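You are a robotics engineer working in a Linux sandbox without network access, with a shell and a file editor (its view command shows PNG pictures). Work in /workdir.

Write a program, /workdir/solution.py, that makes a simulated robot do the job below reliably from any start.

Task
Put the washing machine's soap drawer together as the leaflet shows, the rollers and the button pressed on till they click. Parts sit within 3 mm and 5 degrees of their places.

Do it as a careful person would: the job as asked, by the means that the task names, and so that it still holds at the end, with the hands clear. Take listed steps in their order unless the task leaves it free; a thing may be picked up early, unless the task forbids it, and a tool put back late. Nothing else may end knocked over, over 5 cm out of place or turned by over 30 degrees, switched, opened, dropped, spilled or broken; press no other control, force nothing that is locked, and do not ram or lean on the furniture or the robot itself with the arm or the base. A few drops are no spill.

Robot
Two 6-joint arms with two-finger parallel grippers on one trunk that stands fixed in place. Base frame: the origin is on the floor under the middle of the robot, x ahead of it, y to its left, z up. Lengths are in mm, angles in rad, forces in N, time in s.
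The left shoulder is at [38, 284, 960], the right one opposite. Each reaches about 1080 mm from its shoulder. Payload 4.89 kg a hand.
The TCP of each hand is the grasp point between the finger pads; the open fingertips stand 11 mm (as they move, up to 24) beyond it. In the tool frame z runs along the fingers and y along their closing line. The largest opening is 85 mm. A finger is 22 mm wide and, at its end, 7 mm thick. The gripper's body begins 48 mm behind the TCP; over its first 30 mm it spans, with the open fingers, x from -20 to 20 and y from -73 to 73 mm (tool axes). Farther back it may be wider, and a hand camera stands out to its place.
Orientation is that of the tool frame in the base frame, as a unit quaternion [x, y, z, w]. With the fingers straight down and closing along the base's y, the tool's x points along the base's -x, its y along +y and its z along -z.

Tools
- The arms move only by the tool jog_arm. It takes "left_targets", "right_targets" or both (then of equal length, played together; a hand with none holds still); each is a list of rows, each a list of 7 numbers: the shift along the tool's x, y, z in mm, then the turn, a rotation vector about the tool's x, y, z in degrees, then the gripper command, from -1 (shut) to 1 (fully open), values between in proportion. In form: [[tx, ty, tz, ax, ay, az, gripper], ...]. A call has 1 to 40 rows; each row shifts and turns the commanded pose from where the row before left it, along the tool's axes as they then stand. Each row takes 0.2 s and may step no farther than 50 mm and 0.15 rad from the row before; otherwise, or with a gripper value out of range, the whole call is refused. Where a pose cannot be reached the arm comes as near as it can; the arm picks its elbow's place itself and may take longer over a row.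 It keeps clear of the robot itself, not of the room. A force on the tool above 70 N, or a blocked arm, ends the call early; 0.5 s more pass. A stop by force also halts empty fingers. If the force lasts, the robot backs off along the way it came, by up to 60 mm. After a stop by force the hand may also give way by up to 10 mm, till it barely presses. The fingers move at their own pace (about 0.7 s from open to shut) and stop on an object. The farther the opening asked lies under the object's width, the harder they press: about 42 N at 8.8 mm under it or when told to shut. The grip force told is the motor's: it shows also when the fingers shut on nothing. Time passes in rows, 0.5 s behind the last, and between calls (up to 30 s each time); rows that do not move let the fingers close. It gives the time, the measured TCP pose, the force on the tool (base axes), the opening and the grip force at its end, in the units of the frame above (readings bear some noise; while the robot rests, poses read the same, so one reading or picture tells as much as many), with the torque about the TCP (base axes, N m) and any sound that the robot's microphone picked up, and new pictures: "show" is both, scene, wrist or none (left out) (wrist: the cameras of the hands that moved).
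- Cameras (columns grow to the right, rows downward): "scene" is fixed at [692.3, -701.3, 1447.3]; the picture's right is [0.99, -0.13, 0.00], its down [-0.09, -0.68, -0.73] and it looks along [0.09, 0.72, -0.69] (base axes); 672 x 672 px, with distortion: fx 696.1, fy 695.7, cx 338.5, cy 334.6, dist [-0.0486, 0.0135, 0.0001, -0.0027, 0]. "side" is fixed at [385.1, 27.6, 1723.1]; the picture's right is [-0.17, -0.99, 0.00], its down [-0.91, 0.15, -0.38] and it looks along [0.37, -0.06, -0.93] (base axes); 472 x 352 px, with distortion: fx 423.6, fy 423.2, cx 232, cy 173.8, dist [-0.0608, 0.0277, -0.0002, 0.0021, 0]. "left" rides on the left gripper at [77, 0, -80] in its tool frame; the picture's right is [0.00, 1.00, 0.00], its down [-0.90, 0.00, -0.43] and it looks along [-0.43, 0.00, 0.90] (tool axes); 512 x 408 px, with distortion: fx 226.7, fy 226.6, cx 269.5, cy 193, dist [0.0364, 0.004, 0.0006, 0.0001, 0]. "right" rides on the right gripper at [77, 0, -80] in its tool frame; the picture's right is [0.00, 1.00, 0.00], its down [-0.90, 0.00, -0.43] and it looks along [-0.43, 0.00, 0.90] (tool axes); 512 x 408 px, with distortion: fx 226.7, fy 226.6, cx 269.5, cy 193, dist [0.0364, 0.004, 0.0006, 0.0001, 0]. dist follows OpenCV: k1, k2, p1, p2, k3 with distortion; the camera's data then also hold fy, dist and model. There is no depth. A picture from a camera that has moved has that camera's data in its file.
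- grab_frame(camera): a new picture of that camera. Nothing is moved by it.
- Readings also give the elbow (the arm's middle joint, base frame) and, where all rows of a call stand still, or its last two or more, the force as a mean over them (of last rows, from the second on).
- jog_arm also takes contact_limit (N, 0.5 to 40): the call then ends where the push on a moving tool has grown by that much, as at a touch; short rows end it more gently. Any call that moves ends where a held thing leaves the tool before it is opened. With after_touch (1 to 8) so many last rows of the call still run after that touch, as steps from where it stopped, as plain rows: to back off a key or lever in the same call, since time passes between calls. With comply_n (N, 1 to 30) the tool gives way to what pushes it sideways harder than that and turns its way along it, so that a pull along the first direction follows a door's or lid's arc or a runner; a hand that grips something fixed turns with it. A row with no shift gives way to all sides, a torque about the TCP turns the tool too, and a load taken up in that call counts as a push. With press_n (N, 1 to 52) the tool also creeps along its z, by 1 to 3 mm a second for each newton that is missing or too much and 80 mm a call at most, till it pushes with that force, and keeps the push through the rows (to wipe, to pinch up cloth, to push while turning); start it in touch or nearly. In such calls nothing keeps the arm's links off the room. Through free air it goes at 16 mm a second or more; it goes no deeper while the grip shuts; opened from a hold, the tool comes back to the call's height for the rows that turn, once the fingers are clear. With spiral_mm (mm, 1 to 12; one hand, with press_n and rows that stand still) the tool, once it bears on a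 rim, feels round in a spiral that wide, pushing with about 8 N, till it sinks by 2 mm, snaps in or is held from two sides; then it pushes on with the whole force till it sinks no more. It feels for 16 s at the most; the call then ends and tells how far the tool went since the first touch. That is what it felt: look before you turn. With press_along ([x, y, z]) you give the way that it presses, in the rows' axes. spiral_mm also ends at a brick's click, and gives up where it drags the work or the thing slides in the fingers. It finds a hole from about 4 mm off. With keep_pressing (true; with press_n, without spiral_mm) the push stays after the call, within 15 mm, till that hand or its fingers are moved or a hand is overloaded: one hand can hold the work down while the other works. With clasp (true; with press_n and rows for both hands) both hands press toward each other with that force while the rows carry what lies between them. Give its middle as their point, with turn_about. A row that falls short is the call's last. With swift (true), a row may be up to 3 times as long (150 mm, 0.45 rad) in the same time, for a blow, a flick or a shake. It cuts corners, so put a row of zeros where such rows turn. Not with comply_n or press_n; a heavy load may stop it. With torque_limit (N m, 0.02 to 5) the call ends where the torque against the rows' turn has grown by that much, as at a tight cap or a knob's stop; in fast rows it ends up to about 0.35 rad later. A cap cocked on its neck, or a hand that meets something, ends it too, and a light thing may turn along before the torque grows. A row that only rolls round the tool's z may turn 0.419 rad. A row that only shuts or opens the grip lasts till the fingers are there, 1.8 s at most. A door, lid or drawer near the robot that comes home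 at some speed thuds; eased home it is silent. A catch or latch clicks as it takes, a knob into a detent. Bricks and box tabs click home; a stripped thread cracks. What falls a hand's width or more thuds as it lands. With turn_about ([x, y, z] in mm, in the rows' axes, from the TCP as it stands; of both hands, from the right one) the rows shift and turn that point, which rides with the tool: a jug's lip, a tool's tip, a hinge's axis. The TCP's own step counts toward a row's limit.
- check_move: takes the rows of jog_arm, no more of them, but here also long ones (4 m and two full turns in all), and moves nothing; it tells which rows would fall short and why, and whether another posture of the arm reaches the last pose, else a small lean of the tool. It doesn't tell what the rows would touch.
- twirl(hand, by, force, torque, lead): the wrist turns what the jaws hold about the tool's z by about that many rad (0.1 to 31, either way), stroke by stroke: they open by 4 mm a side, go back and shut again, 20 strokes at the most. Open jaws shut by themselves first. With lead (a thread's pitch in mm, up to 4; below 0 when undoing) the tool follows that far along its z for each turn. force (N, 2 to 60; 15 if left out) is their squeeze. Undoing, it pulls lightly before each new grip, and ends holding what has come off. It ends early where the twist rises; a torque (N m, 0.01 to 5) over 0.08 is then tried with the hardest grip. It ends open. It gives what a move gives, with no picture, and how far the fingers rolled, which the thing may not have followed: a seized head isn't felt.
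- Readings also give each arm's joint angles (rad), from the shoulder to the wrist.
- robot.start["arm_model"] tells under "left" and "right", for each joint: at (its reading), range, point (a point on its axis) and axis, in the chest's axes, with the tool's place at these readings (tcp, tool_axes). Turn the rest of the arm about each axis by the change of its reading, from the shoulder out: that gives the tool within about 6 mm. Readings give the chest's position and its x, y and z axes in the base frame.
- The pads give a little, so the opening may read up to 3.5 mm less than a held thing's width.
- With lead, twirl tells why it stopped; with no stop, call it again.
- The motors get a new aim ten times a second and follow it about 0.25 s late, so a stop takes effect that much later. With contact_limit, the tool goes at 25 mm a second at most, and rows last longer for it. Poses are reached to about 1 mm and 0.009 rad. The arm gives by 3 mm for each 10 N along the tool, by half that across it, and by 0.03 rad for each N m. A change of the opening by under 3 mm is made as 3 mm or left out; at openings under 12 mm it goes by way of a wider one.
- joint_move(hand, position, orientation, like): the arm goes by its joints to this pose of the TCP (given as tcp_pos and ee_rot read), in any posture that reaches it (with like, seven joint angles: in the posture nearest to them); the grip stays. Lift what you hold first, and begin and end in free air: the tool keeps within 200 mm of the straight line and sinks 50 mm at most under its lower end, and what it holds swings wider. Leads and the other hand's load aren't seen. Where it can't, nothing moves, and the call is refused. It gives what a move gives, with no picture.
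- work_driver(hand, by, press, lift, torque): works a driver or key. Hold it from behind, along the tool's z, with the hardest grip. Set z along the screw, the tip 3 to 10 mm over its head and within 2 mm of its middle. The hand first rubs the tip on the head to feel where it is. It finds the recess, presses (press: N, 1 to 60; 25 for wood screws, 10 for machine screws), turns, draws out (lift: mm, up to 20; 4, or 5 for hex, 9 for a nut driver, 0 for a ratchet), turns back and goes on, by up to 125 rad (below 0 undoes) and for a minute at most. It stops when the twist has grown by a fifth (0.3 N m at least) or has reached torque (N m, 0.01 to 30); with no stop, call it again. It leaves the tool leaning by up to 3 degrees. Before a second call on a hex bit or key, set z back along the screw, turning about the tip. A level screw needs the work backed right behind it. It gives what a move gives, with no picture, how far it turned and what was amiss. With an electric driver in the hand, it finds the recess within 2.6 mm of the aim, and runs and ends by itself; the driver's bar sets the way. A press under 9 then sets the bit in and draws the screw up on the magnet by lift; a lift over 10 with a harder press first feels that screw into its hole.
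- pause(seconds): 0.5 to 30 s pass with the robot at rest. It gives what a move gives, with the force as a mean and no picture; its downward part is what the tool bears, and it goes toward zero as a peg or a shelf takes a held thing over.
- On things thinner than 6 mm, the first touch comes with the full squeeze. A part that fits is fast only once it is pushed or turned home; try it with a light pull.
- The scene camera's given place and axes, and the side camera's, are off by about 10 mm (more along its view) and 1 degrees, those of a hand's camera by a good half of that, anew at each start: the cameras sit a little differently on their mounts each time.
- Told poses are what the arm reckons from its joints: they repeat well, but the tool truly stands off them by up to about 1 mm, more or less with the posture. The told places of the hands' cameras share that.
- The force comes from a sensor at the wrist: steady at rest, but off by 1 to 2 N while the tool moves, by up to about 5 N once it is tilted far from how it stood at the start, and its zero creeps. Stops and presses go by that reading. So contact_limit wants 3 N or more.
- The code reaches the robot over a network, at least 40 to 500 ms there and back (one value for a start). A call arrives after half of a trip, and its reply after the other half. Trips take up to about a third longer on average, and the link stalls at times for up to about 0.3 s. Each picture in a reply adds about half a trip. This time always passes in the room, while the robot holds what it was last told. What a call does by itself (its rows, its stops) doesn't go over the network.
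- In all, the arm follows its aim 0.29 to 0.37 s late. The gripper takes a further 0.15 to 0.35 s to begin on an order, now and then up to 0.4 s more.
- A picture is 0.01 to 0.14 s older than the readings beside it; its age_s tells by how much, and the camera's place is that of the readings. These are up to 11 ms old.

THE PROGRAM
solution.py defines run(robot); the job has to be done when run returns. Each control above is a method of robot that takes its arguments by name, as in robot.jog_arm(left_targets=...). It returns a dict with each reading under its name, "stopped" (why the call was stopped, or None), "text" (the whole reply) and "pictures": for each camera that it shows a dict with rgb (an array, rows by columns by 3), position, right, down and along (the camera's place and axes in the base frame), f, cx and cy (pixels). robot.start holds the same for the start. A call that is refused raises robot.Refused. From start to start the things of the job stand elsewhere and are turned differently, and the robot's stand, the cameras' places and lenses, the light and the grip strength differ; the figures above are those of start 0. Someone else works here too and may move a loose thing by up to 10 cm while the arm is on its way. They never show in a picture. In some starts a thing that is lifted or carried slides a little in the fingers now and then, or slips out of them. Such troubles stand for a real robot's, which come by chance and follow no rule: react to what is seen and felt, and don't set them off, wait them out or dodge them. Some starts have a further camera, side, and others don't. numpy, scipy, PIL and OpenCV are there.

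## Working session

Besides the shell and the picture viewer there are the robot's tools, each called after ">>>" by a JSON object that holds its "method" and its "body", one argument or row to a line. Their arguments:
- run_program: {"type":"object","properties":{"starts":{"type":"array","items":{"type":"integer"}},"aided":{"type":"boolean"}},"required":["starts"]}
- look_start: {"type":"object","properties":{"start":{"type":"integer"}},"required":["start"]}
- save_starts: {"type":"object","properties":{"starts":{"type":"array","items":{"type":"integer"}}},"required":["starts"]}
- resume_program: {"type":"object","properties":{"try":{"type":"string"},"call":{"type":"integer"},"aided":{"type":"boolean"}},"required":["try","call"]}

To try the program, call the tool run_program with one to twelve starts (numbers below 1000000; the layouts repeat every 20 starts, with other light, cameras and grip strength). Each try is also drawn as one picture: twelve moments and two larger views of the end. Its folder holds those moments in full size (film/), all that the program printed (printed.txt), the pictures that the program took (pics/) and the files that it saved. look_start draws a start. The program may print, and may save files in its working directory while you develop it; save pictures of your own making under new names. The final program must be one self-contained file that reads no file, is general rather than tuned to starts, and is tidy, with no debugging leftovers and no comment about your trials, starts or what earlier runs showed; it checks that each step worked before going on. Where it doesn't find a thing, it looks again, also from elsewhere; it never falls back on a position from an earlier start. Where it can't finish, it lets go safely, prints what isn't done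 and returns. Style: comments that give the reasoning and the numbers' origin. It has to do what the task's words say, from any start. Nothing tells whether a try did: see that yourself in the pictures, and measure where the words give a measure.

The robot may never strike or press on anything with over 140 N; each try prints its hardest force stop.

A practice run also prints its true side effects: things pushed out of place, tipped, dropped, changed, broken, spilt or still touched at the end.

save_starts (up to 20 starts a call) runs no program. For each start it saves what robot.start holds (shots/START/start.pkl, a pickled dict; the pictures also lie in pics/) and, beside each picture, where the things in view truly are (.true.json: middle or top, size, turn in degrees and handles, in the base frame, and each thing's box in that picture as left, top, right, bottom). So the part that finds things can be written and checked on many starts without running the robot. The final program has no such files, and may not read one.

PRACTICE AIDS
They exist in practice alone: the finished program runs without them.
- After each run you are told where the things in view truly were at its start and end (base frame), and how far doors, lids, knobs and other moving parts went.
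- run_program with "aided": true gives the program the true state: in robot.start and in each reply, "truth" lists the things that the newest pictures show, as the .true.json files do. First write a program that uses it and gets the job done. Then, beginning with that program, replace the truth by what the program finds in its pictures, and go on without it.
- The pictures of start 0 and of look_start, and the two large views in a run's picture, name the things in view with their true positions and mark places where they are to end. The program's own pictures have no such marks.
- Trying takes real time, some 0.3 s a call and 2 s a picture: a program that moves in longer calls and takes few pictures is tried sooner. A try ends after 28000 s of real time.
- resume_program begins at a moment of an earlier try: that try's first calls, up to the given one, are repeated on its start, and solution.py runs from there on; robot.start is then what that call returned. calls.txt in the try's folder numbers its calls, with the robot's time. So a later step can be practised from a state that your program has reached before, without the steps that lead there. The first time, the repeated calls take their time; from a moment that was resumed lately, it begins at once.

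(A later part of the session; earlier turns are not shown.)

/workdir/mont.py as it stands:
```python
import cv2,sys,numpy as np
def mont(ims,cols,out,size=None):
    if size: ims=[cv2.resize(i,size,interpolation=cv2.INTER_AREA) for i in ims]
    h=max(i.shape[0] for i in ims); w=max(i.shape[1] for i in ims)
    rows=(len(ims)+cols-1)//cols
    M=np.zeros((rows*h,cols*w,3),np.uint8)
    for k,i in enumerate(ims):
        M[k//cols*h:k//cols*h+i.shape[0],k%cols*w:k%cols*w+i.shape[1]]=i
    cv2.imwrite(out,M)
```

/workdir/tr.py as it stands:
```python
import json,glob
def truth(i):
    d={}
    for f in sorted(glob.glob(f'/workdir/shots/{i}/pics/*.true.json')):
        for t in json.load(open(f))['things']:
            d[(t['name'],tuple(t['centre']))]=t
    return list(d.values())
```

```bash
cd /workdir; python3 -c "
from tr import *
for t in truth(7): print(t)
for t in truth(9): print(t['name'],t['centre'],t['yaw'],t['tilt'],t['foot_top_z'])
import pickle,cv2
im=pickle.load(open('shots/7/start.pkl','rb'))['pictures']['scene']['rgb'][:,:,::-1]
cv2.imwrite('v/c.png',cv2.resize(im[70:350,340:672],None,fx=4.5,fy=4.5,interpolation=cv2.INTER_CUBIC))
"
```

```text
{'name': 'soap drawer shell', 'centre': [693.0, 26.0, 765.0], 'size': [204.0, 224.0, 50.0], 'yaw': -94.0, 'tilt': 0, 'foot_top_z': [740.0, 790.0], 'box': [179, 151, 294, 252]}
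{'name': 'blue softener insert', 'centre': [824.0, 215.0, 766.0], 'size': [44.0, 56.0, 44.0], 'yaw': -90.0, 'tilt': 0, 'foot_top_z': [744.0, 788.0], 'box': [313, 179, 346, 213]}
{'name': 'white siphon tube', 'centre': [666.0, 215.0, 774.0], 'size': [16.0, 16.0, 60.0], 'yaw': -90.0, 'tilt': 0, 'foot_top_z': [744.0, 804.0], 'box': [282, 147, 290, 167]}
{'name': 'blue softener cover', 'centre': [736.0, 215.0, 750.0], 'size': [44.0, 56.0, 13.0], 'yaw': -90.0, 'tilt': 0, 'foot_top_z': [744.0, 757.0], 'box': [290, 168, 317, 190]}
{'name': 'pink bleach insert', 'centre': [755.0, 409.0, 762.0], 'size': [44.0, 56.0, 44.0], 'yaw': 138.0, 'tilt': 0, 'foot_top_z': [740.0, 784.0], 'box': [348, 138, 375, 161]}
{'name': 'white siphon tube', 'centre': [666.0, 305.0, 774.0], 'size': [16.0, 16.0, 60.0], 'yaw': -90.0, 'tilt': 0, 'foot_top_z': [744.0, 804.0], 'box': [307, 134, 315, 154]}
{'name': 'pink bleach cover', 'centre': [716.0, 312.0, 750.0], 'size': [44.0, 56.0, 13.0], 'yaw': -3.0, 'tilt': 0, 'foot_top_z': [744.0, 757.0], 'box': [312, 150, 338, 169]}
{'name': 'blue liquid flap', 'centre': [738.0, -285.0, 772.0], 'size': [48.0, 4.0, 56.0], 'yaw': -92.0, 'tilt': 0, 'foot_top_z': [744.0, 800.0], 'box': [109, 268, 136, 292]}
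{'name': 'grey prewash comb', 'centre': [741.0, -185.0, 772.0], 'size': [48.0, 4.0, 56.0], 'yaw': -92.0, 'tilt': 0, 'foot_top_z': [744.0, 800.0], 'box': [155, 244, 178, 268]}
{'name': 'white front panel', 'centre': [808.0, -237.0, 778.0], 'size': [192.0, 21.0, 68.0], 'yaw': -92.0, 'tilt': 0, 'foot_top_z': [744.0, 812.0], 'box': [107, 254, 203, 327]}
{'name': 'black guide roller', 'centre': [682.0, -173.0, 751.0], 'size': [18.0, 18.0, 15.0], 'yaw': -92.0, 'tilt': 0, 'foot_top_z': [744.0, 759.0], 'box': [154, 234, 163, 244]}
{'name': 'black guide roller', 'centre': [678.0, -293.0, 751.0], 'size': [18.0, 18.0, 15.0], 'yaw': -92.0, 'tilt': 0, 'foot_top_z': [744.0, 759.0], 'box': [102, 259, 112, 270]}
{'name': 'orange release button', 'centre': [680.0, -233.0, 752.0], 'size': [22.0, 22.0, 16.0], 'yaw': -92.0, 'tilt': 0, 'foot_top_z': [744.0, 760.0], 'box': [128, 245, 140, 258]}
{'name': 'cup tray', 'centre': [750.0, 260.0, 746.0], 'size': [200.0, 240.0, 12.0], 'yaw': -90.0, 'tilt': 0, 'foot_top_z': [740.0, 752.0], 'box': [262, 137, 380, 223]}
{'name': 'panel tray', 'centre': [740.0, -235.0, 749.0], 'size': [220.0, 220.0, 18.0], 'yaw': -92.0, 'tilt': 0, 'foot_top_z': [740.0, 758.0], 'box': [78, 215, 217, 343]}
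{'name': 'soap drawer leaflet', 'centre': [1048.0, 78.0, 873.0], 'size': [420.0, 193.0, 265.0], 'yaw': -87.0, 'tilt': 0, 'foot_top_z': [740.0, 1005.0], 'box': [249, 184, 477, 356]}
soap drawer shell [853.0, -31.0, 765.0] -95.0 0 [740.0, 790.0]
blue softener insert [894.0, 166.0, 766.0] -97.0 0 [744.0, 788.0]
white siphon tube [737.0, 184.0, 774.0] -97.0 0 [744.0, 804.0]
blue softener cover [807.0, 176.0, 750.0] -97.0 0 [744.0, 757.0]
pink bleach insert [887.0, 262.0, 766.0] -116.0 0 [744.0, 788.0]
white siphon tube [748.0, 274.0, 774.0] -97.0 0 [744.0, 804.0]
pink bleach cover [830.0, 348.0, 749.0] -78.0 9 [739.0, 759.0]
blue liquid flap [878.0, -330.0, 772.0] -88.0 0 [744.0, 800.0]
grey prewash comb [874.0, -230.0, 772.0] -88.0 0 [744.0, 800.0]
white front panel [945.0, -277.0, 778.0] -88.0 0 [744.0, 812.0]
black guide roller [814.0, -223.0, 751.0] -88.0 0 [744.0, 759.0]
black guide roller [819.0, -343.0, 751.0] -88.0 0 [744.0, 759.0]
orange release button [816.0, -283.0, 752.0] -88.0 0 [744.0, 760.0]
panel tray [876.0, -280.0, 749.0] -88.0 0 [740.0, 758.0]
```

View /workdir/v/c.png

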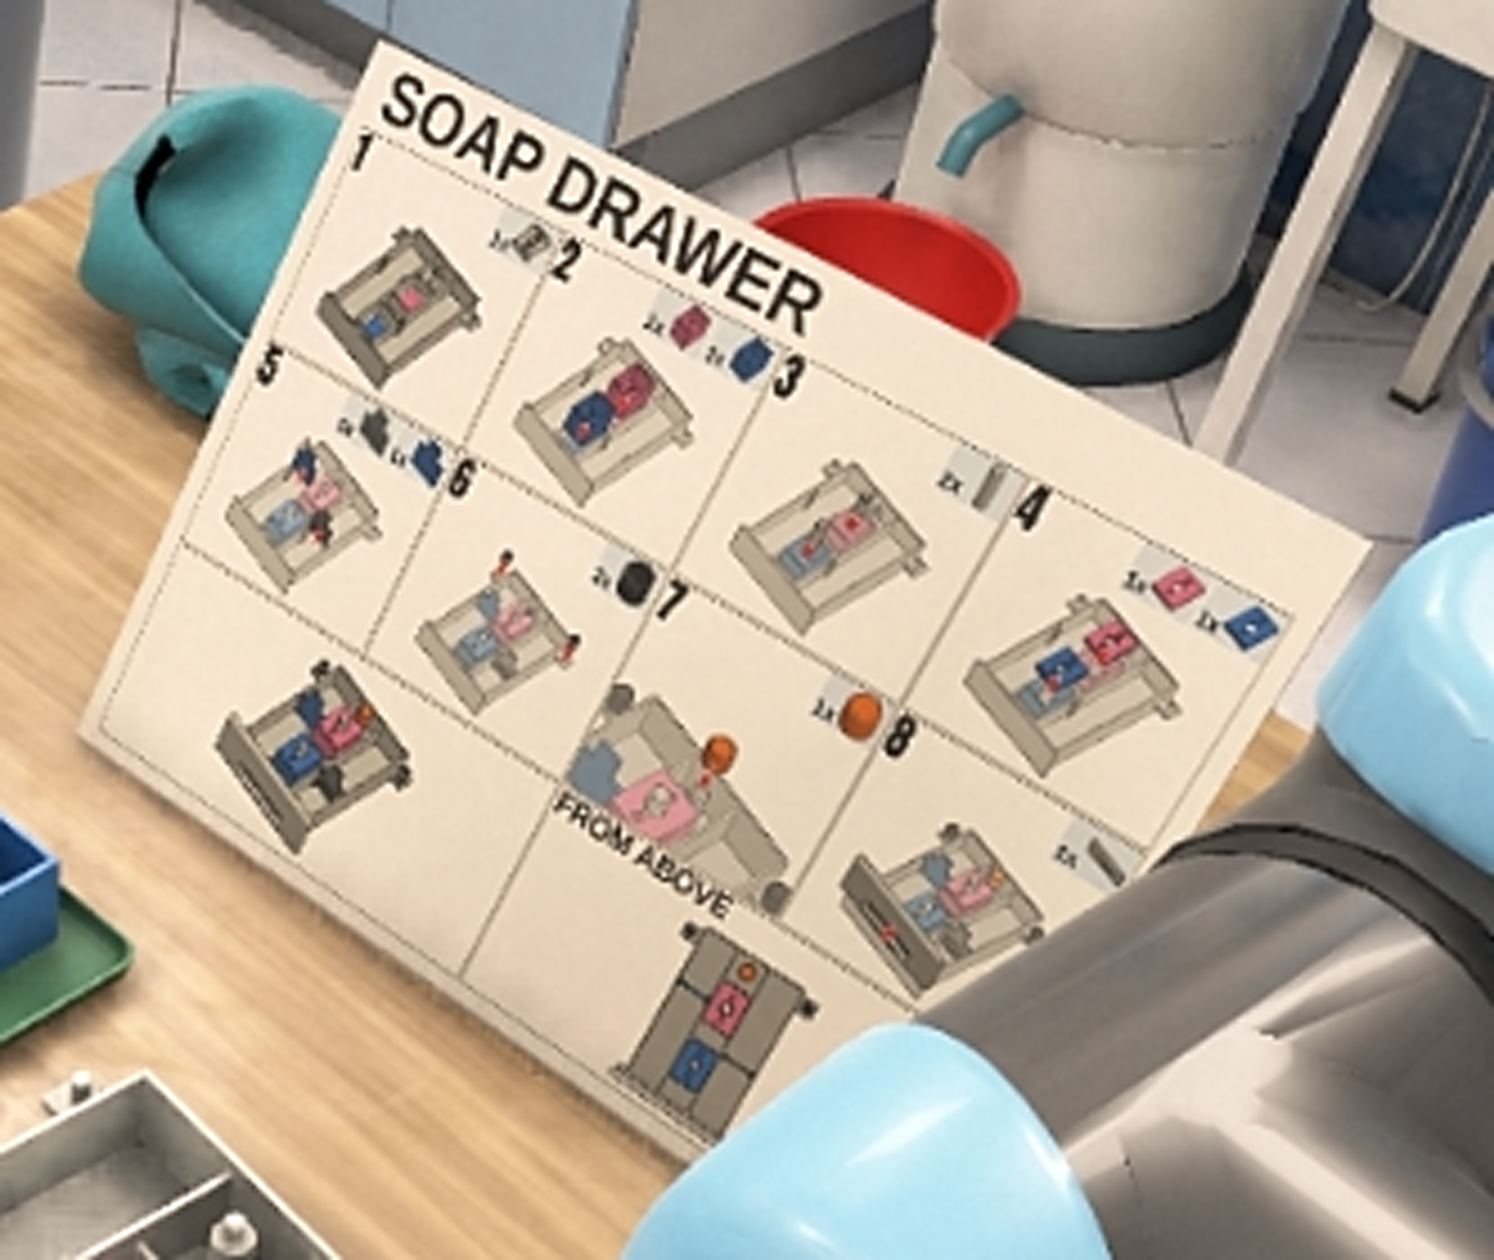

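>>> {"method": "look_start", "body": {
  "start": 2
}}

```text
clock: 0.0
left_tcp_pos: [585.1, 162.4, 1006.5]
left_ee_rot: [0.0, 1.0, -0.001, 0.0]
left_force: [0.1, 0.1, 0.0]
left_torque: [-0.01, 0.01, 0.01]
left_grip_width: 85.3
left_gripper_force: 0.1
left_joint angles: [0.225, 0.232, 0.0, 1.663, 1.895, 1.569, 0.225]
left_elbow: [153.9, 391.2, 1373.9]
right_tcp_pos: [561.2, -289.7, 1041.7]
right_ee_rot: [0.0, 1.0, 0.0, 0.0]
right_force: [0.3, 0.0, 0.1]
right_torque: [0.0, 0.04, 0.0]
right_grip_width: 85.3
right_gripper_force: 0.1
right_joint angles: [-0.007, 0.051, 0.0, 1.78, 1.831, 1.571, -0.007]
right_elbow: [82.1, -413.0, 1384.1]
chest position: [0.0, 0.0, 960.1]
chest axes: [[1.0, 0.0, 0.0], [0.0, 1.0, 0.0], [0.0, 0.0, 1.0]]
pictures: runs/002_start2/pics/000_scene.png, runs/002_start2/pics/000_right.png, runs/002_start2/pics/000_left.png, runs/002_start2/pics/000_side.png
```

View /workdir/runs/002_start2/pics/000_scene.png

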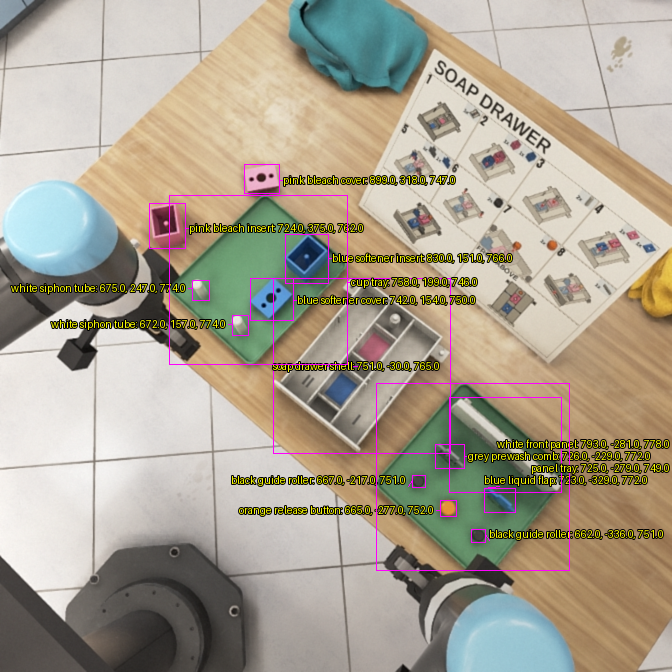

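```bash
cd /workdir; cat > lib0.py <<'E'
import numpy as np, cv2, pickle, math
from scipy.spatial.transform import Rotation as Rot
def down(yaw=0.0, pitch=0.0, roll=0.0):
    R0=np.diag([-1.0,1.0,-1.0])
    return Rot.from_euler('z',yaw,degrees=True).as_matrix()@Rot.from_euler('y',-pitch,degrees=True).as_matrix()@Rot.from_euler('x',roll,degrees=True).as_matrix()@R0
CAM=np.array([77.,0,-80.]); ALONG=np.array([-0.43,0,0.903])
class Arm:
    def __init__(s,robot,hand):
        s.r=robot; s.h=hand; s.g=1.0; s.upd(robot.start); s.p=s.mp.copy(); s.R=s.mR.copy()
    def upd(s,o):
        s.o=o; s.mp=np.array(o[s.h+'_tcp_pos'],float); s.mR=Rot.from_quat(o[s.h+'_ee_rot']).as_matrix()
    def rows(s,p,R,step=45.,astep=0.14,g=None):
        g=s.g if g is None else g
        rv=Rot.from_matrix(s.R.T@R).as_rotvec(); d=np.array(p,float)-s.p
        n=max(1,int(math.ceil(max(np.linalg.norm(d)/step,np.linalg.norm(rv)/astep))))
        out=[]; Rc=s.R.copy(); dR=Rot.from_rotvec(rv/n).as_matrix()
        for i in range(n):
            out.append([*map(float,Rc.T@d/n),*map(float,np.degrees(rv/n)),float(g)]); Rc=Rc@dR
        s.p=np.array(p,float); s.R=R.copy(); s.g=g
        return out
    def jog(s,rows,**k):
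        while len(rows)>40:
            s.r.jog_arm(**{s.h+'_targets':rows[:40]}); rows=rows[40:]
        o=s.r.jog_arm(**{s.h+'_targets':rows},**k); s.upd(o)
        if o['stopped']: print('STOP',o['stopped']); s.p=s.mp.copy(); s.R=s.mR.copy()
        return o
    def go(s,p,R=None,step=45.,g=None,**k):
        return s.jog(s.rows(p,s.R if R is None else R,step,g=g),**k)
    def look(s,target,dist,R):
        p=np.array(target,float)-R@(CAM+ALONG*dist)
        o=s.go(p,R)
        o2=s.r.grab_frame(camera=s.h)
        print('look',p.round(1),s.mp,np.degrees(Rot.from_matrix(R.T@s.mR).as_rotvec()).round(2))
        return o2['pictures'][s.h]
def things(o,name):
    T=o['truth']
    if isinstance(T,dict): T=T.get('things',T)
    return [t for t in T if t['name']==name]
E
cat > body.py <<'E'
def run(robot):
    print(type(robot.start['truth']), str(robot.start['truth'])[:600])
    L=Arm(robot,'left'); Rr=Arm(robot,'right')
    sh=np.array(things(robot.start,'soap drawer shell')[0]['centre'])
    P=[]
    o=Rr.go([560,-400,1050]); print(o['text']); print(list(o.keys()))
    for y in (130,30,-70):
        for t in (0.62,0.25):
            P.append(L.look([1000+194*t,y,740+265*t],215,down(0,29)))
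    L.go([750,0,1000],down())
    for yaw in (0,60,-60):
        P.append(L.look(sh,200,down(yaw,-25)))
        P.append(L.look(sh,200,down(yaw,10)))
    pickle.dump(P,open('P.pkl','wb'))
E
cat lib0.py body.py > solution.py
```

```text
(no output)
```

>>> {"method": "run_program", "body": {
  "starts": [0],
  "aided": true
}}

```text
start 0: the program ran to its end; ended at 33 s after 26 calls; force stops 0; side effects: none; picture: runs/003_start0/film.png
truly, at the start (base frame, mm): soap drawer shell middle [810.0, -39.0, 765.0], turned -89.0 degrees; blue softener insert middle [814.0, 146.0, 766.0], turned -95.0 degrees; white siphon tube middle [656.0, 160.0, 774.0], turned -95.0 degrees; blue softener cover middle [726.0, 154.0, 750.0], turned -95.0 degrees; pink bleach insert middle [872.0, 338.0, 762.0], turned 92.0 degrees; white siphon tube middle [664.0, 250.0, 774.0], turned -95.0 degrees; pink bleach cover middle [734.0, 244.0, 750.0], turned -95.0 degrees; blue liquid flap middle [749.0, -330.0, 772.0], turned -91.0 degrees; grey prewash comb middle [750.0, -230.0, 772.0], turned -91.0 degrees; white front panel middle [818.0, -281.0, 778.0], turned -91.0 degrees; black guide roller middle [690.0, -220.0, 751.0], turned -91.0 degrees; black guide roller middle [689.0, -340.0, 751.0], turned -91.0 degrees; orange release button middle [689.0, -280.0, 752.0], turned -91.0 degrees; cup tray middle [744.0, 198.0, 746.0], turned -95.0 degrees; panel tray middle [749.0, -280.0, 749.0], turned -91.0 degrees
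truly, at the end (base frame, mm): soap drawer shell middle [810.0, -39.0, 765.0], turned -89.0 degrees; blue softener insert middle [814.0, 146.0, 766.0], turned -95.0 degrees; white siphon tube middle [656.0, 160.0, 774.0], turned -95.0 degrees; blue softener cover middle [726.0, 154.0, 750.0], turned -95.0 degrees; pink bleach insert middle [872.0, 338.0, 762.0], turned 92.0 degrees; white siphon tube middle [664.0, 250.0, 774.0], turned -95.0 degrees; pink bleach cover middle [734.0, 244.0, 750.0], turned -95.0 degrees; blue liquid flap middle [749.0, -330.0, 772.0], turned -91.0 degrees; grey prewash comb middle [750.0, -230.0, 772.0], turned -91.0 degrees; white front panel middle [818.0, -281.0, 778.0], turned -91.0 degrees; black guide roller middle [690.0, -220.0, 751.0], turned -91.0 degrees; black guide roller middle [689.0, -340.0, 751.0], turned -91.0 degrees; orange release button middle [689.0, -280.0, 752.0], turned -91.0 degrees; cup tray middle [744.0, 198.0, 746.0], turned -95.0 degrees; panel tray middle [749.0, -280.0, 749.0], turned -91.0 degrees; soap drawer leaflet middle [1077.0, -51.0, 873.0], turned -89.0 degrees
: [204.0, 224.0, 50.0], 'yaw': -89.0, 'tilt': 0, 'foot_top_z': [740.0, 790.0]}, {'name': 'blue softener insert', 'centre': [814.0, 146.0, 766.0], 'size': [44.0, 56.0, 44.0], 'yaw': -95.0, 'tilt': 0, 'foot_top_z': [744.0, 788.0]}, {'name': 'white siphon tube', 'centre': [656.0, 160.0, 774.0], 'size': [16.0, 16.0, 60.0], 'yaw': -95.0, 'tilt': 0, 'foot_top_z': [744.0, 804.0]}, {'name': 'blue softener cover', 'centre': [726.0, 154.0, 750.0], 'size': [44.0, 56.0, 13.0], 'yaw': -95.0, 'tilt': 0, 'foot_top_z': [744.0, 757.0]}, {'na
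clock: 1.6
left_tcp_pos: [658.9, 186.9, 1002.5]
left_ee_rot: [0.001, 1.0, -0.001, 0.0]
left_force: [-0.2, -0.3, 0.3]
left_torque: [0.05, -0.03, 0.01]
left_grip_width: 85.1
left_gripper_force: 0.1
left_joint angles: [0.161, 0.368, 0.0, 1.492, 1.861, 1.569, 0.161]
left_elbow: [210.0, 388.9, 1357.0]
right_tcp_pos: [560.4, -400.3, 1050.1]
right_ee_rot: [0.0, 1.0, 0.002, 0.0]
right_force: [-0.1, 0.2, -0.1]
right_torque: [-0.04, 0.01, 0.0]
right_grip_width: 85.1
right_gripper_force: 0.0
right_joint angles: [-0.234, 0.003, 0.0, 1.806, 1.81, 1.567, -0.232]
right_elbow: [63.0, -414.0, 1385.0]
right joints allow a turn about the tool's z of: [3.142, -2.793]
chest position: [-0.1, 0.1, 960.0]
chest axes: [[1.0, -0.0001, 0.0001], [0.0001, 1.0, -0.0001], [-0.0001, 0.0001, 1.0]]
['stopped', 'text', 'clock', 'left_tcp_pos', 'left_ee_rot', 'left_force', 'left_torque', 'left_grip_width', 'left_gripper_force', 'left_joint angles', 'left_elbow', 'right_tcp_pos', 'right_ee_rot', 'right_force', 'right_torque', 'right_grip_width', 'right_gripper_force', 'right_joint angles', 'right_elbow', "right joints allow a turn about the tool's z of", 'chest position', 'chest axes', 'truth', 'pictures']
look [1051.4  130.   996.6] [1009.5  137.3  995.7] [-0.03  2.98 -0.11]
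look [979.6 130.  898.6] [932.6 136.6 902. ] [-0.03  2.76 -0.11]
look [1051.4   30.   996.6] [988.5  62.7 972.1] [0.   2.76 0.  ]
look [979.6  30.  898.6] [912.4  62.9 877.9] [-0.03  2.51 -0.11]
look [1051.4  -70.   996.6] [962.9  -5.4 942.2] [-0.03  2.65 -0.11]
look [979.6 -70.  898.6] [887.4  -5.2 847.7] [ 0.08  2.4  -0.14]
look [844.4 -39.  860. ] [750.7  25.3 815.1] [0.09 2.66 0.14]
look [783.7 -39.  862.5] [690.9  25.5 820.4] [0.47 2.55 0.07]
look [827.2  -9.2 860. ] [734.3  55.6 815.3] [-1.91  1.47 -0.78]
look [796.8 -61.8 862.5] [703.8   2.8 818.9] [-2.05  1.4   0.1 ]
look [827.2 -68.8 860. ] [733.4  -4.4 815.1] [1.99 1.4  0.89]
look [796.8 -16.2 862.5] [703.7  47.3 819.8] [ 2.15  1.18 -0.63]
```

```bash
cd /workdir; ls runs/003_start0 runs/003_start0/pics; python3 -c "
from mont import *
import pickle
P=pickle.load(open('runs/003_start0/P.pkl','rb'))
ims=[cv2.resize(p['rgb'][::-1,::-1,::-1],None,fx=1.3,fy=1.3,interpolation=cv2.INTER_CUBIC) for p in P]
mont(ims[:6],3,'v/a.png');mont(ims[6:],3,'v/b.png')
"
```

```text
runs/003_start0:
P.pkl
calls.txt
film
film.png
pics
printed.txt
solution.py

runs/003_start0/pics:
000_left.json
000_left.png
000_right.json
000_right.png
000_scene.json
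000_scene.png
000_side.json
000_side.png
003_left.json
003_left.png
006_left.json
006_left.png
008_left.json
008_left.png
010_left.json
010_left.png
013_left.json
013_left.png
015_left.json
015_left.png
019_left.json
019_left.png
021_left.json
021_left.png
024_left.json
024_left.png
026_left.json
026_left.png
029_left.json
029_left.png
031_left.json
031_left.png
```

View /workdir/v/a.png

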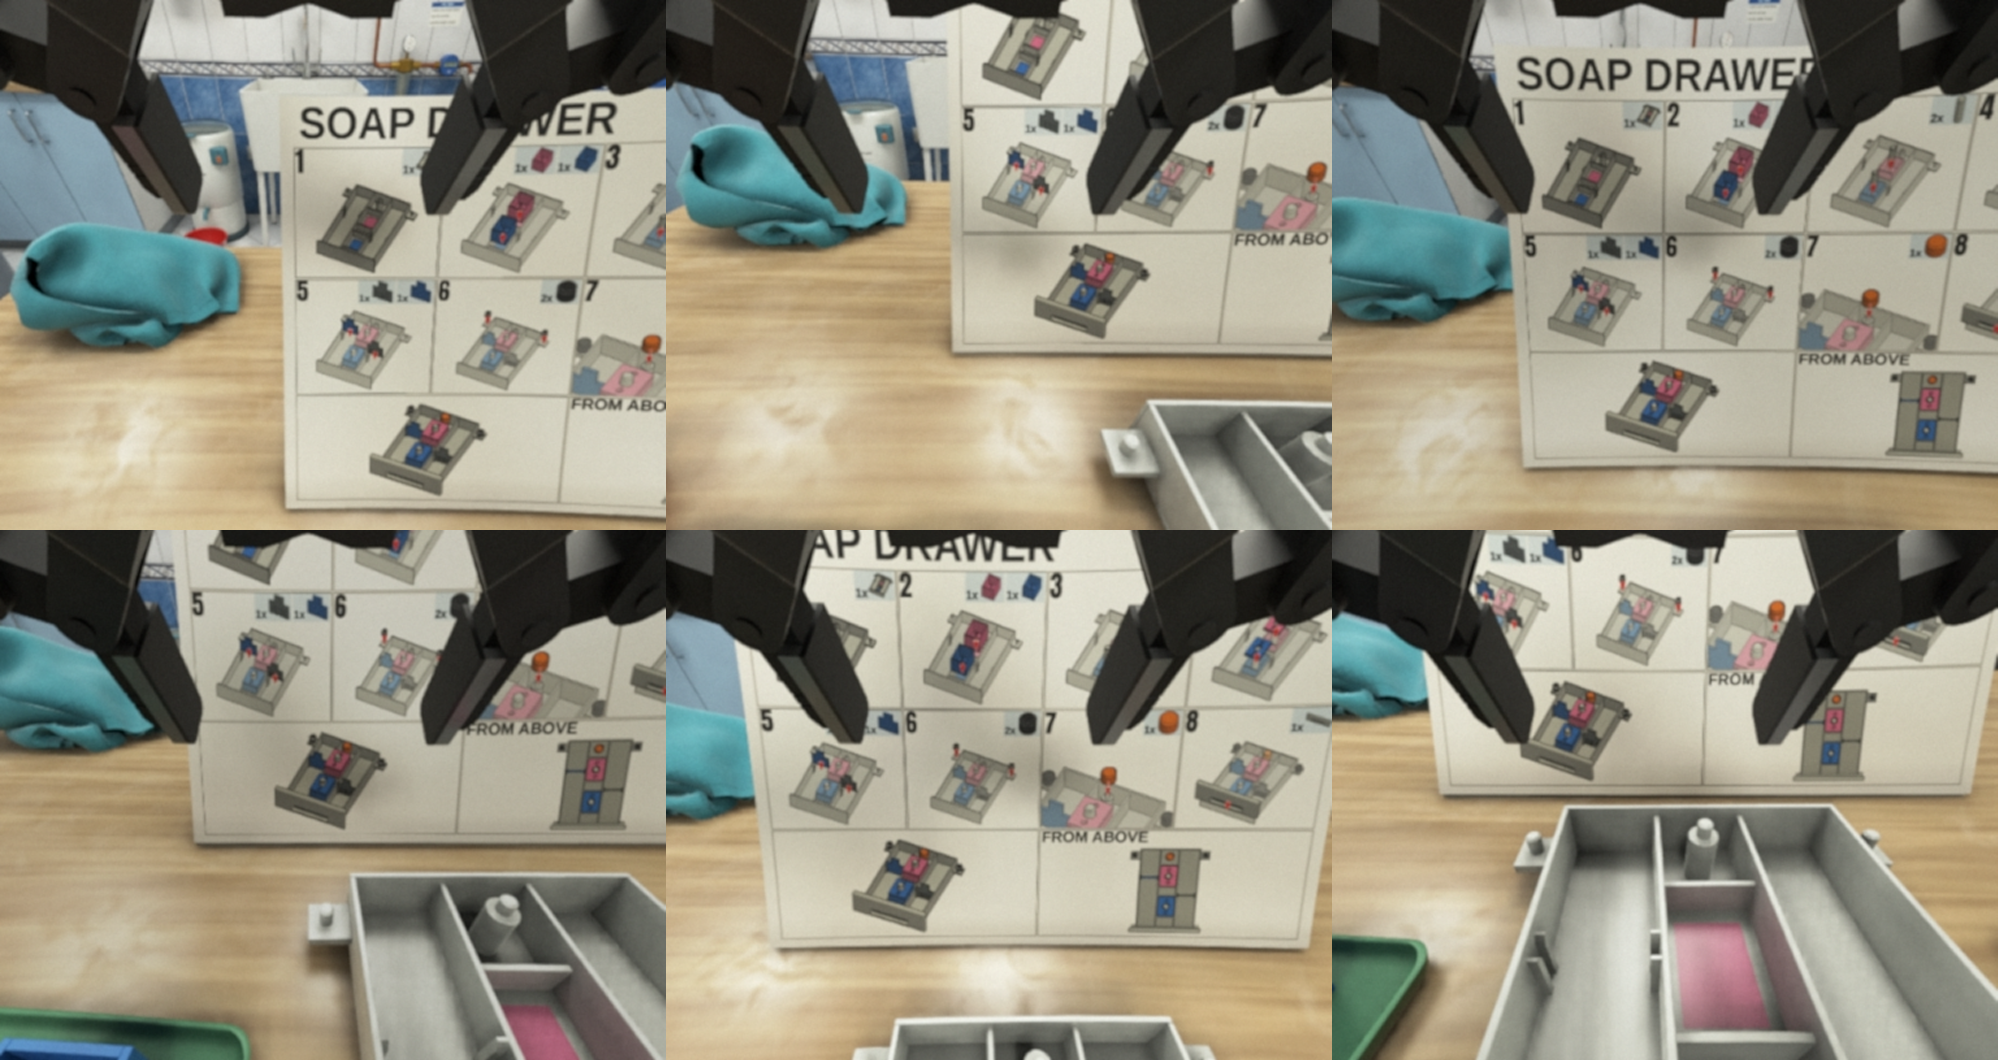

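View /workdir/v/b.png

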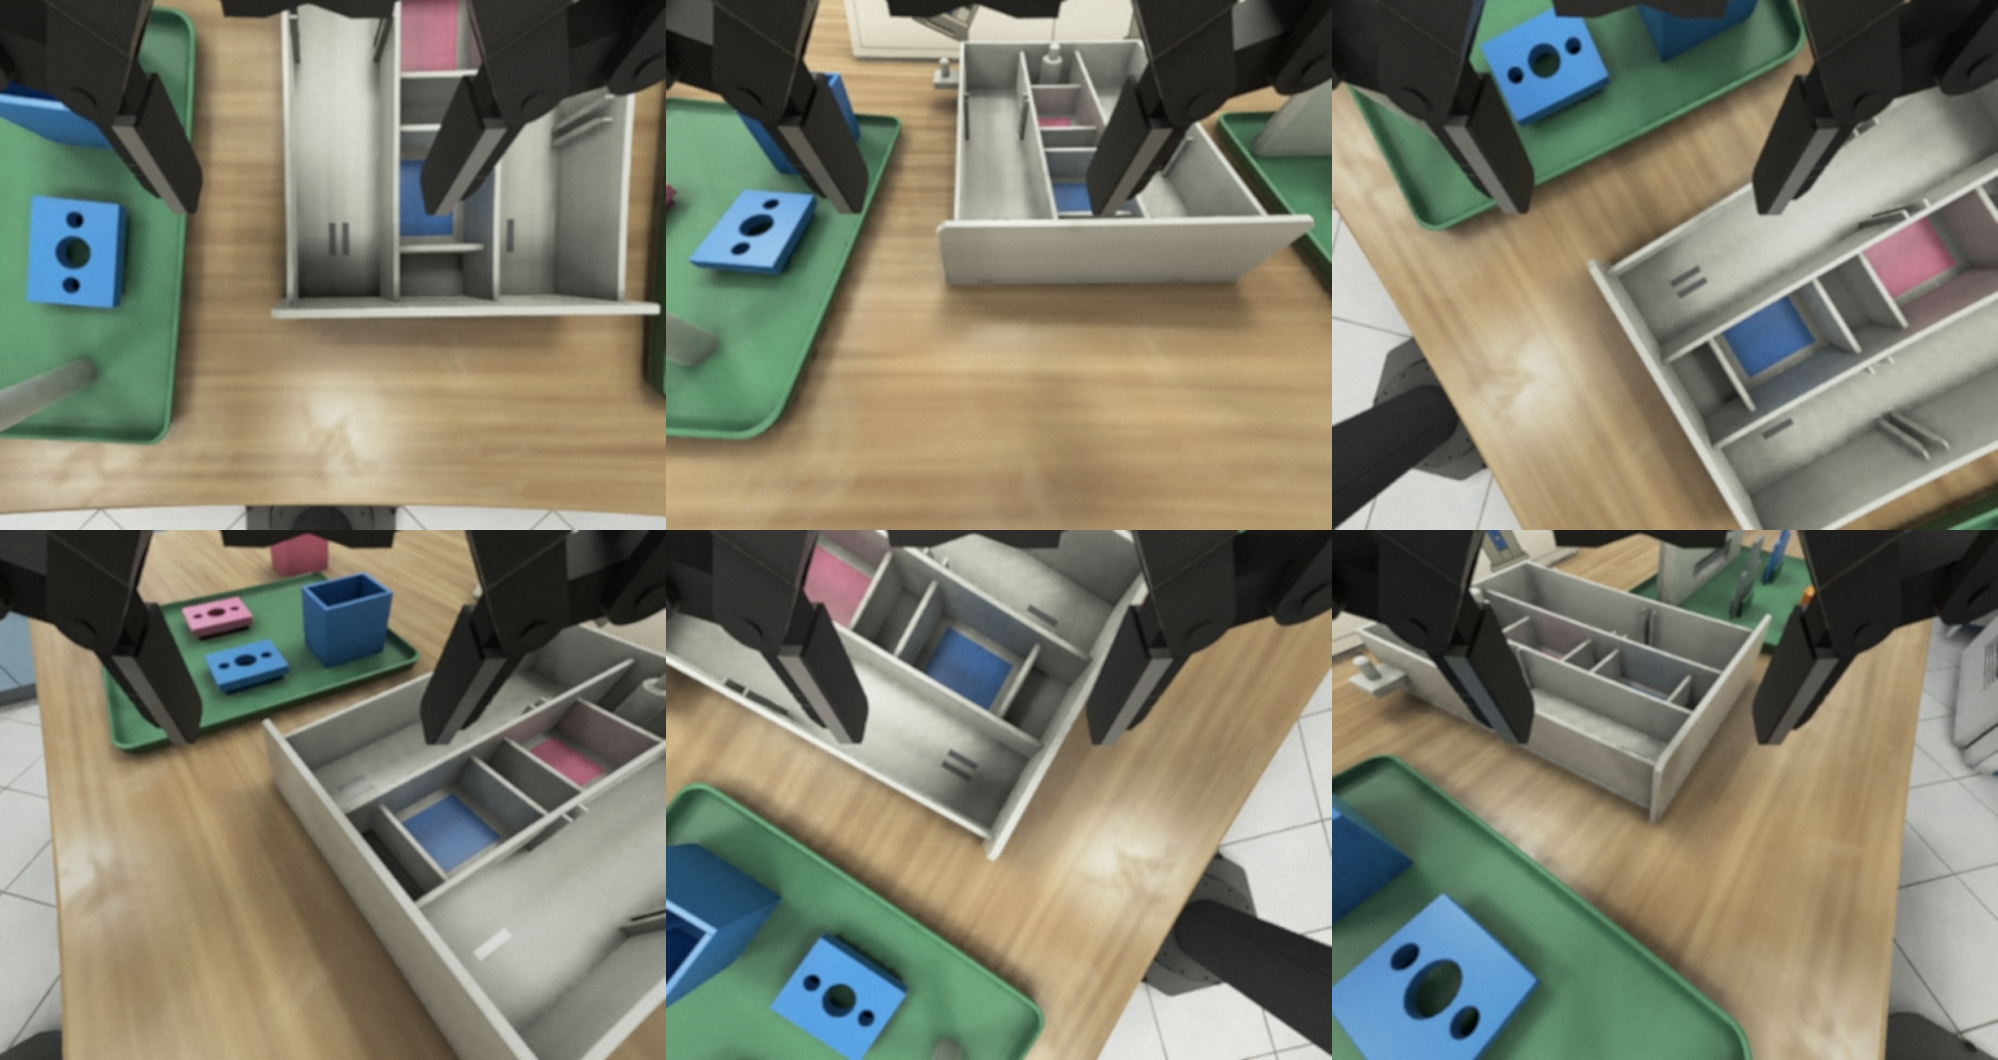

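```bash
cd /workdir; python3 -c "
from mont import *
import pickle
ims=[]
for i in range(20):
    s=pickle.load(open(f'shots/{i}/start.pkl','rb'))
    o=[]
    for c in ('left','right'):
        g=cv2.cvtColor(s['pictures'][c]['rgb'],cv2.COLOR_RGB2GRAY).astype(np.float32)
        a=np.hypot(cv2.Sobel(g,-1,1,0),cv2.Sobel(g,-1,0,1)); gb=cv2.GaussianBlur(g,(0,0),1.5); b=np.hypot(cv2.Sobel(gb,-1,1,0),cv2.Sobel(gb,-1,0,1))
        o+= [round(float(np.percentile(a,99.5)/np.percentile(b,99.5)),2), s['pictures'][c]['rgb'].mean((0,1)).round(), s['pictures'][c]['cx'],s['pictures'][c]['cy'],s['pictures'][c]['dist'][:2]]
    print(i,*o)
    if i<12: ims.append(s['pictures']['left' if i%2 else 'right']['rgb'][::-1,::-1,::-1])
mont(ims,4,'v/a.png')
"; cat runs/003_start0/calls.txt | cut -c1-200 | head -8
```

```text
0 1.59 [148. 145. 124.] 269.5 193.0 [0.0364 0.004 ] 2.03 [152. 150. 135.] 269.5 193.0 [0.0364 0.004 ]
1 1.84 [185. 167. 137.] 269.5 193.0 [0.0364 0.004 ] 2.0 [172. 159. 136.] 269.5 193.0 [0.0364 0.004 ]
2 1.98 [171. 159. 141.] 269.5 193.0 [0.0364 0.004 ] 1.84 [148. 140. 125.] 269.5 193.0 [0.0364 0.004 ]
3 1.74 [153. 142. 130.] 269.5 193.0 [0.0364 0.004 ] 1.55 [163. 156. 143.] 269.5 193.0 [0.0364 0.004 ]
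4 1.73 [155. 155. 145.] 269.5 193.0 [0.0364 0.004 ] 1.76 [142. 140. 130.] 269.5 193.0 [0.0364 0.004 ]
5 1.77 [160. 158. 145.] 269.5 193.0 [0.0364 0.004 ] 1.83 [133. 130. 114.] 269.5 193.0 [0.0364 0.004 ]
6 1.8 [159. 156. 135.] 269.5 193.0 [0.0364 0.004 ] 1.65 [175. 165. 143.] 269.5 193.0 [0.0364 0.004 ]
7 2.13 [141. 128. 109.] 269.5 193.0 [0.0364 0.004 ] 1.57 [153. 144. 127.] 269.5 193.0 [0.0364 0.004 ]
8 1.7 [163. 156. 145.] 269.5 193.0 [0.0364 0.004 ] 1.93 [155. 150. 136.] 269.5 193.0 [0.0364 0.004 ]
9 1.68 [159. 154. 152.] 269.5 193.0 [0.0364 0.004 ] 1.82 [176. 165. 159.] 269.5 193.0 [0.0364 0.004 ]
10 1.9 [147. 146. 138.] 269.5 193.0 [0.0364 0.004 ] 1.53 [131. 127. 118.] 269.5 193.0 [0.0364 0.004 ]
11 1.75 [151. 138. 119.] 269.5 193.0 [0.0364 0.004 ] 2.01 [156. 147. 124.] 269.5 193.0 [0.0364 0.004 ]
12 2.0 [183. 176. 167.] 269.5 193.0 [0.0364 0.004 ] 1.93 [175. 177. 175.] 269.5 193.0 [0.0364 0.004 ]
13 1.75 [132. 135. 130.] 269.5 193.0 [0.0364 0.004 ] 1.6 [164. 162. 153.] 269.5 193.0 [0.0364 0.004 ]
14 1.68 [157. 152. 142.] 269.5 193.0 [0.0364 0.004 ] 1.81 [143. 142. 134.] 269.5 193.0 [0.0364 0.004 ]
15 1.52 [161. 157. 141.] 269.5 193.0 [0.0364 0.004 ] 1.66 [165. 156. 138.] 269.5 193.0 [0.0364 0.004 ]
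16 1.88 [139. 127. 112.] 269.5 193.0 [0.0364 0.004 ] 1.75 [143. 132. 116.] 269.5 193.0 [0.0364 0.004 ]
17 1.94 [138. 128. 115.] 269.5 193.0 [0.0364 0.004 ] 1.93 [143. 141. 137.] 269.5 193.0 [0.0364 0.004 ]
18 1.56 [138. 142. 135.] 269.5 193.0 [0.0364 0.004 ] 1.91 [153. 149. 140.] 269.5 193.0 [0.0364 0.004 ]
19 1.6 [176. 167. 148.] 269.5 193.0 [0.0364 0.004 ] 1.8 [149. 144. 129.] 269.5 193.0 [0.0364 0.004 ]
1 1.6 s jog_arm
2 4.3 s jog_arm
3 4.6 s grab_frame
4 6.3 s jog_arm
5 6.5 s grab_frame
6 8.5 s jog_arm
7 8.8 s grab_frame
8 10.5 s jog_arm
```

View /workdir/v/a.png

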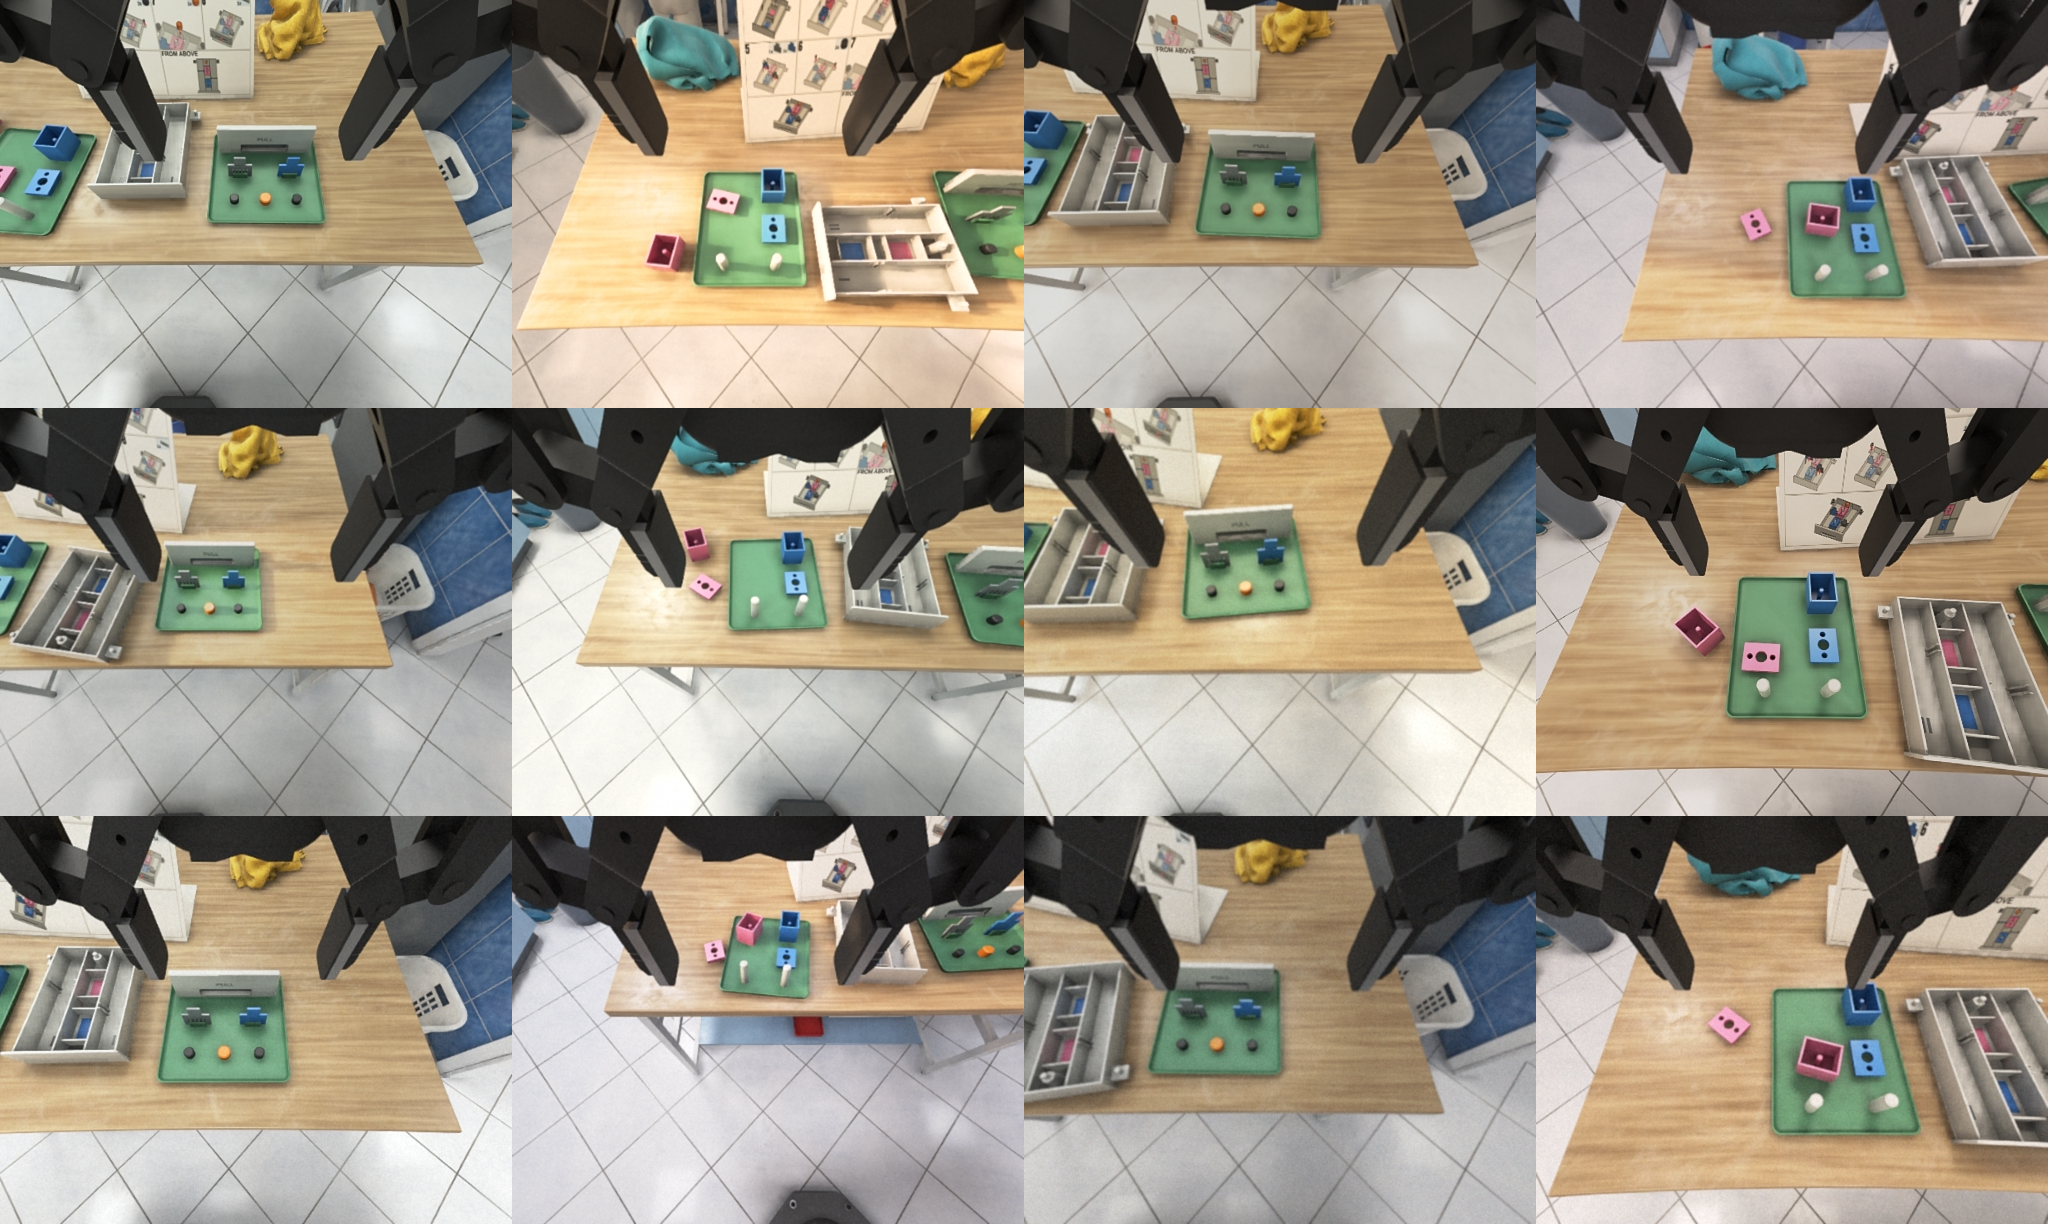

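```bash
cd /workdir; cat > lib0.py <<'E'
import numpy as np, cv2, pickle, math
from scipy.spatial.transform import Rotation as Rot
def down(yaw=0.0, pitch=0.0, roll=0.0):
    R0=np.diag([-1.0,1.0,-1.0])
    return Rot.from_euler('z',yaw,degrees=True).as_matrix()@Rot.from_euler('y',-pitch,degrees=True).as_matrix()@Rot.from_euler('x',roll,degrees=True).as_matrix()@R0
CAM=np.array([77.,0,-80.]); ALONG=np.array([-0.43,0,0.903])
class Arm:
    def __init__(s,robot,hand):
        s.r=robot; s.h=hand; s.g=1.0; s.upd(robot.start)
    def upd(s,o):
        s.o=o; s.p=np.array(o[s.h+'_tcp_pos'],float); s.R=Rot.from_quat(o[s.h+'_ee_rot']).as_matrix()
    def rows(s,p,R,step=45.,astep=0.14,g=None):
        g=s.g if g is None else g
        rv=Rot.from_matrix(s.R.T@R).as_rotvec(); d=np.array(p,float)-s.p
        n=max(1,int(math.ceil(max(np.linalg.norm(d)/step,np.linalg.norm(rv)/astep))))
        out=[]; Rc=s.R.copy(); dR=Rot.from_rotvec(rv/n).as_matrix()
        for i in range(n):
            out.append([*map(float,Rc.T@d/n),*map(float,np.degrees(rv/n)),float(g)]); Rc=Rc@dR
        s.g=g
        return out
    def jog(s,rows,**k):
        while len(rows)>40:
            s.r.jog_arm(**{s.h+'_targets':rows[:40]}); rows=rows[40:]
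        o=s.r.jog_arm(**{s.h+'_targets':rows},**k); s.upd(o)
        if o['stopped']: print('STOP',o['stopped'])
        return o
    def still(s,n): return [[0,0,0,0,0,0,s.g]]*n
    def go(s,p,R=None,step=45.,g=None,wait=0,**k):
        R=s.R if R is None else R
        o=s.jog(s.rows(p,R,step,g=g)+s.still(wait),**k)
        print(s.h,'go',np.round(p,1),'err',(s.p-p).round(1),np.degrees(Rot.from_matrix(R.T@s.R).as_rotvec()).round(2),'F',o[s.h+'_force'],o[s.h+'_grip_width'])
        return o
    def shot(s,p,R,tag=''):
        o=s.go(p,R,wait=2,show='wrist')
        d=dict(o['pictures'][s.h]); d.update(tcp=s.p.copy(),R=s.R.copy(),hand=s.h,tag=tag,q=o[s.h+'_joint angles'],w=o[s.h+'_grip_width'])
        return d
    def look(s,target,z,R,tag='',ang=12):
        a=math.radians(ang); ray=R@np.array([-math.sin(a),0,math.cos(a)])
        cz=z+(R@CAM)[2]
        c=np.array(target,float)+ray*(cz-target[2])/ray[2]
        return s.shot(c-R@CAM,R,tag)
def things(o,name):
    return [t for t in o['truth'] if t['name']==name]
E
cat > body.py <<'E'
def run(robot):
    L=Arm(robot,'left'); Rr=Arm(robot,'right')
    T=lambda n,k=0: np.array(things(robot.start,n)[k]['centre'])
    sh=T('soap drawer shell')
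    P=[]
    Rr.go([560,-400,1050])
    for yaw in (0,-50,-100,-150,-100,0,50,100):
        P.append(L.look(sh,900,down(yaw,0),'shell'))
        if yaw==-100 and len(P)>4: continue
    for yaw,pitch,roll in ((60,20,0),(0,20,0),(0,-20,0),(0,0,20),(0,0,-20),(-60,20,0)):
        P.append(L.look(sh,880,down(yaw,pitch,roll),'shell'))
    for d in ((90,90),(90,0),(90,-90),(30,-50),(30,50),(-30,50),(-30,-50),(-100,-80),(-100,0),(-100,80)):
        P.append(L.look(sh+[*d,15],825,down(0,0),'shellnear',ang=5))
    for n in ('blue softener insert','blue softener cover','white siphon tube'):
        for yaw,pitch in ((0,0),(50,15),(90,25)):
            P.append(L.look(T(n),835,down(yaw,pitch),n,ang=10))
    L.go([560,400,1050],down())
    for yaw in (0,50,100,-50,-100):
        P.append(Rr.look(sh,900,down(yaw,0),'shell'))
    for yaw,pitch,roll in ((0,20,0),(0,-20,0),(0,0,20),(0,0,-20)):
        P.append(Rr.look(sh,880,down(yaw,pitch,roll),'shell'))
    for n in ('grey prewash comb','blue liquid flap','orange release button','white front panel'):
        for yaw,pitch in ((0,0),(0,25),(-50,20),(-90,15)):
            P.append(Rr.look(T(n),845,down(yaw,pitch),n,ang=15))
    pn=T('white front panel')
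    for d,yaw in ((-80,-90),(-80,-140),(-80,-60),(-80,0),(80,0),(80,90),(80,140),(0,170)):
        P.append(Rr.look(pn+[0,d,20],845,down(yaw,0),'panelend',ang=15))
    pickle.dump(P,open('P.pkl','wb'))
E
cat lib0.py body.py > solution.py
```

```text
(no output)
```

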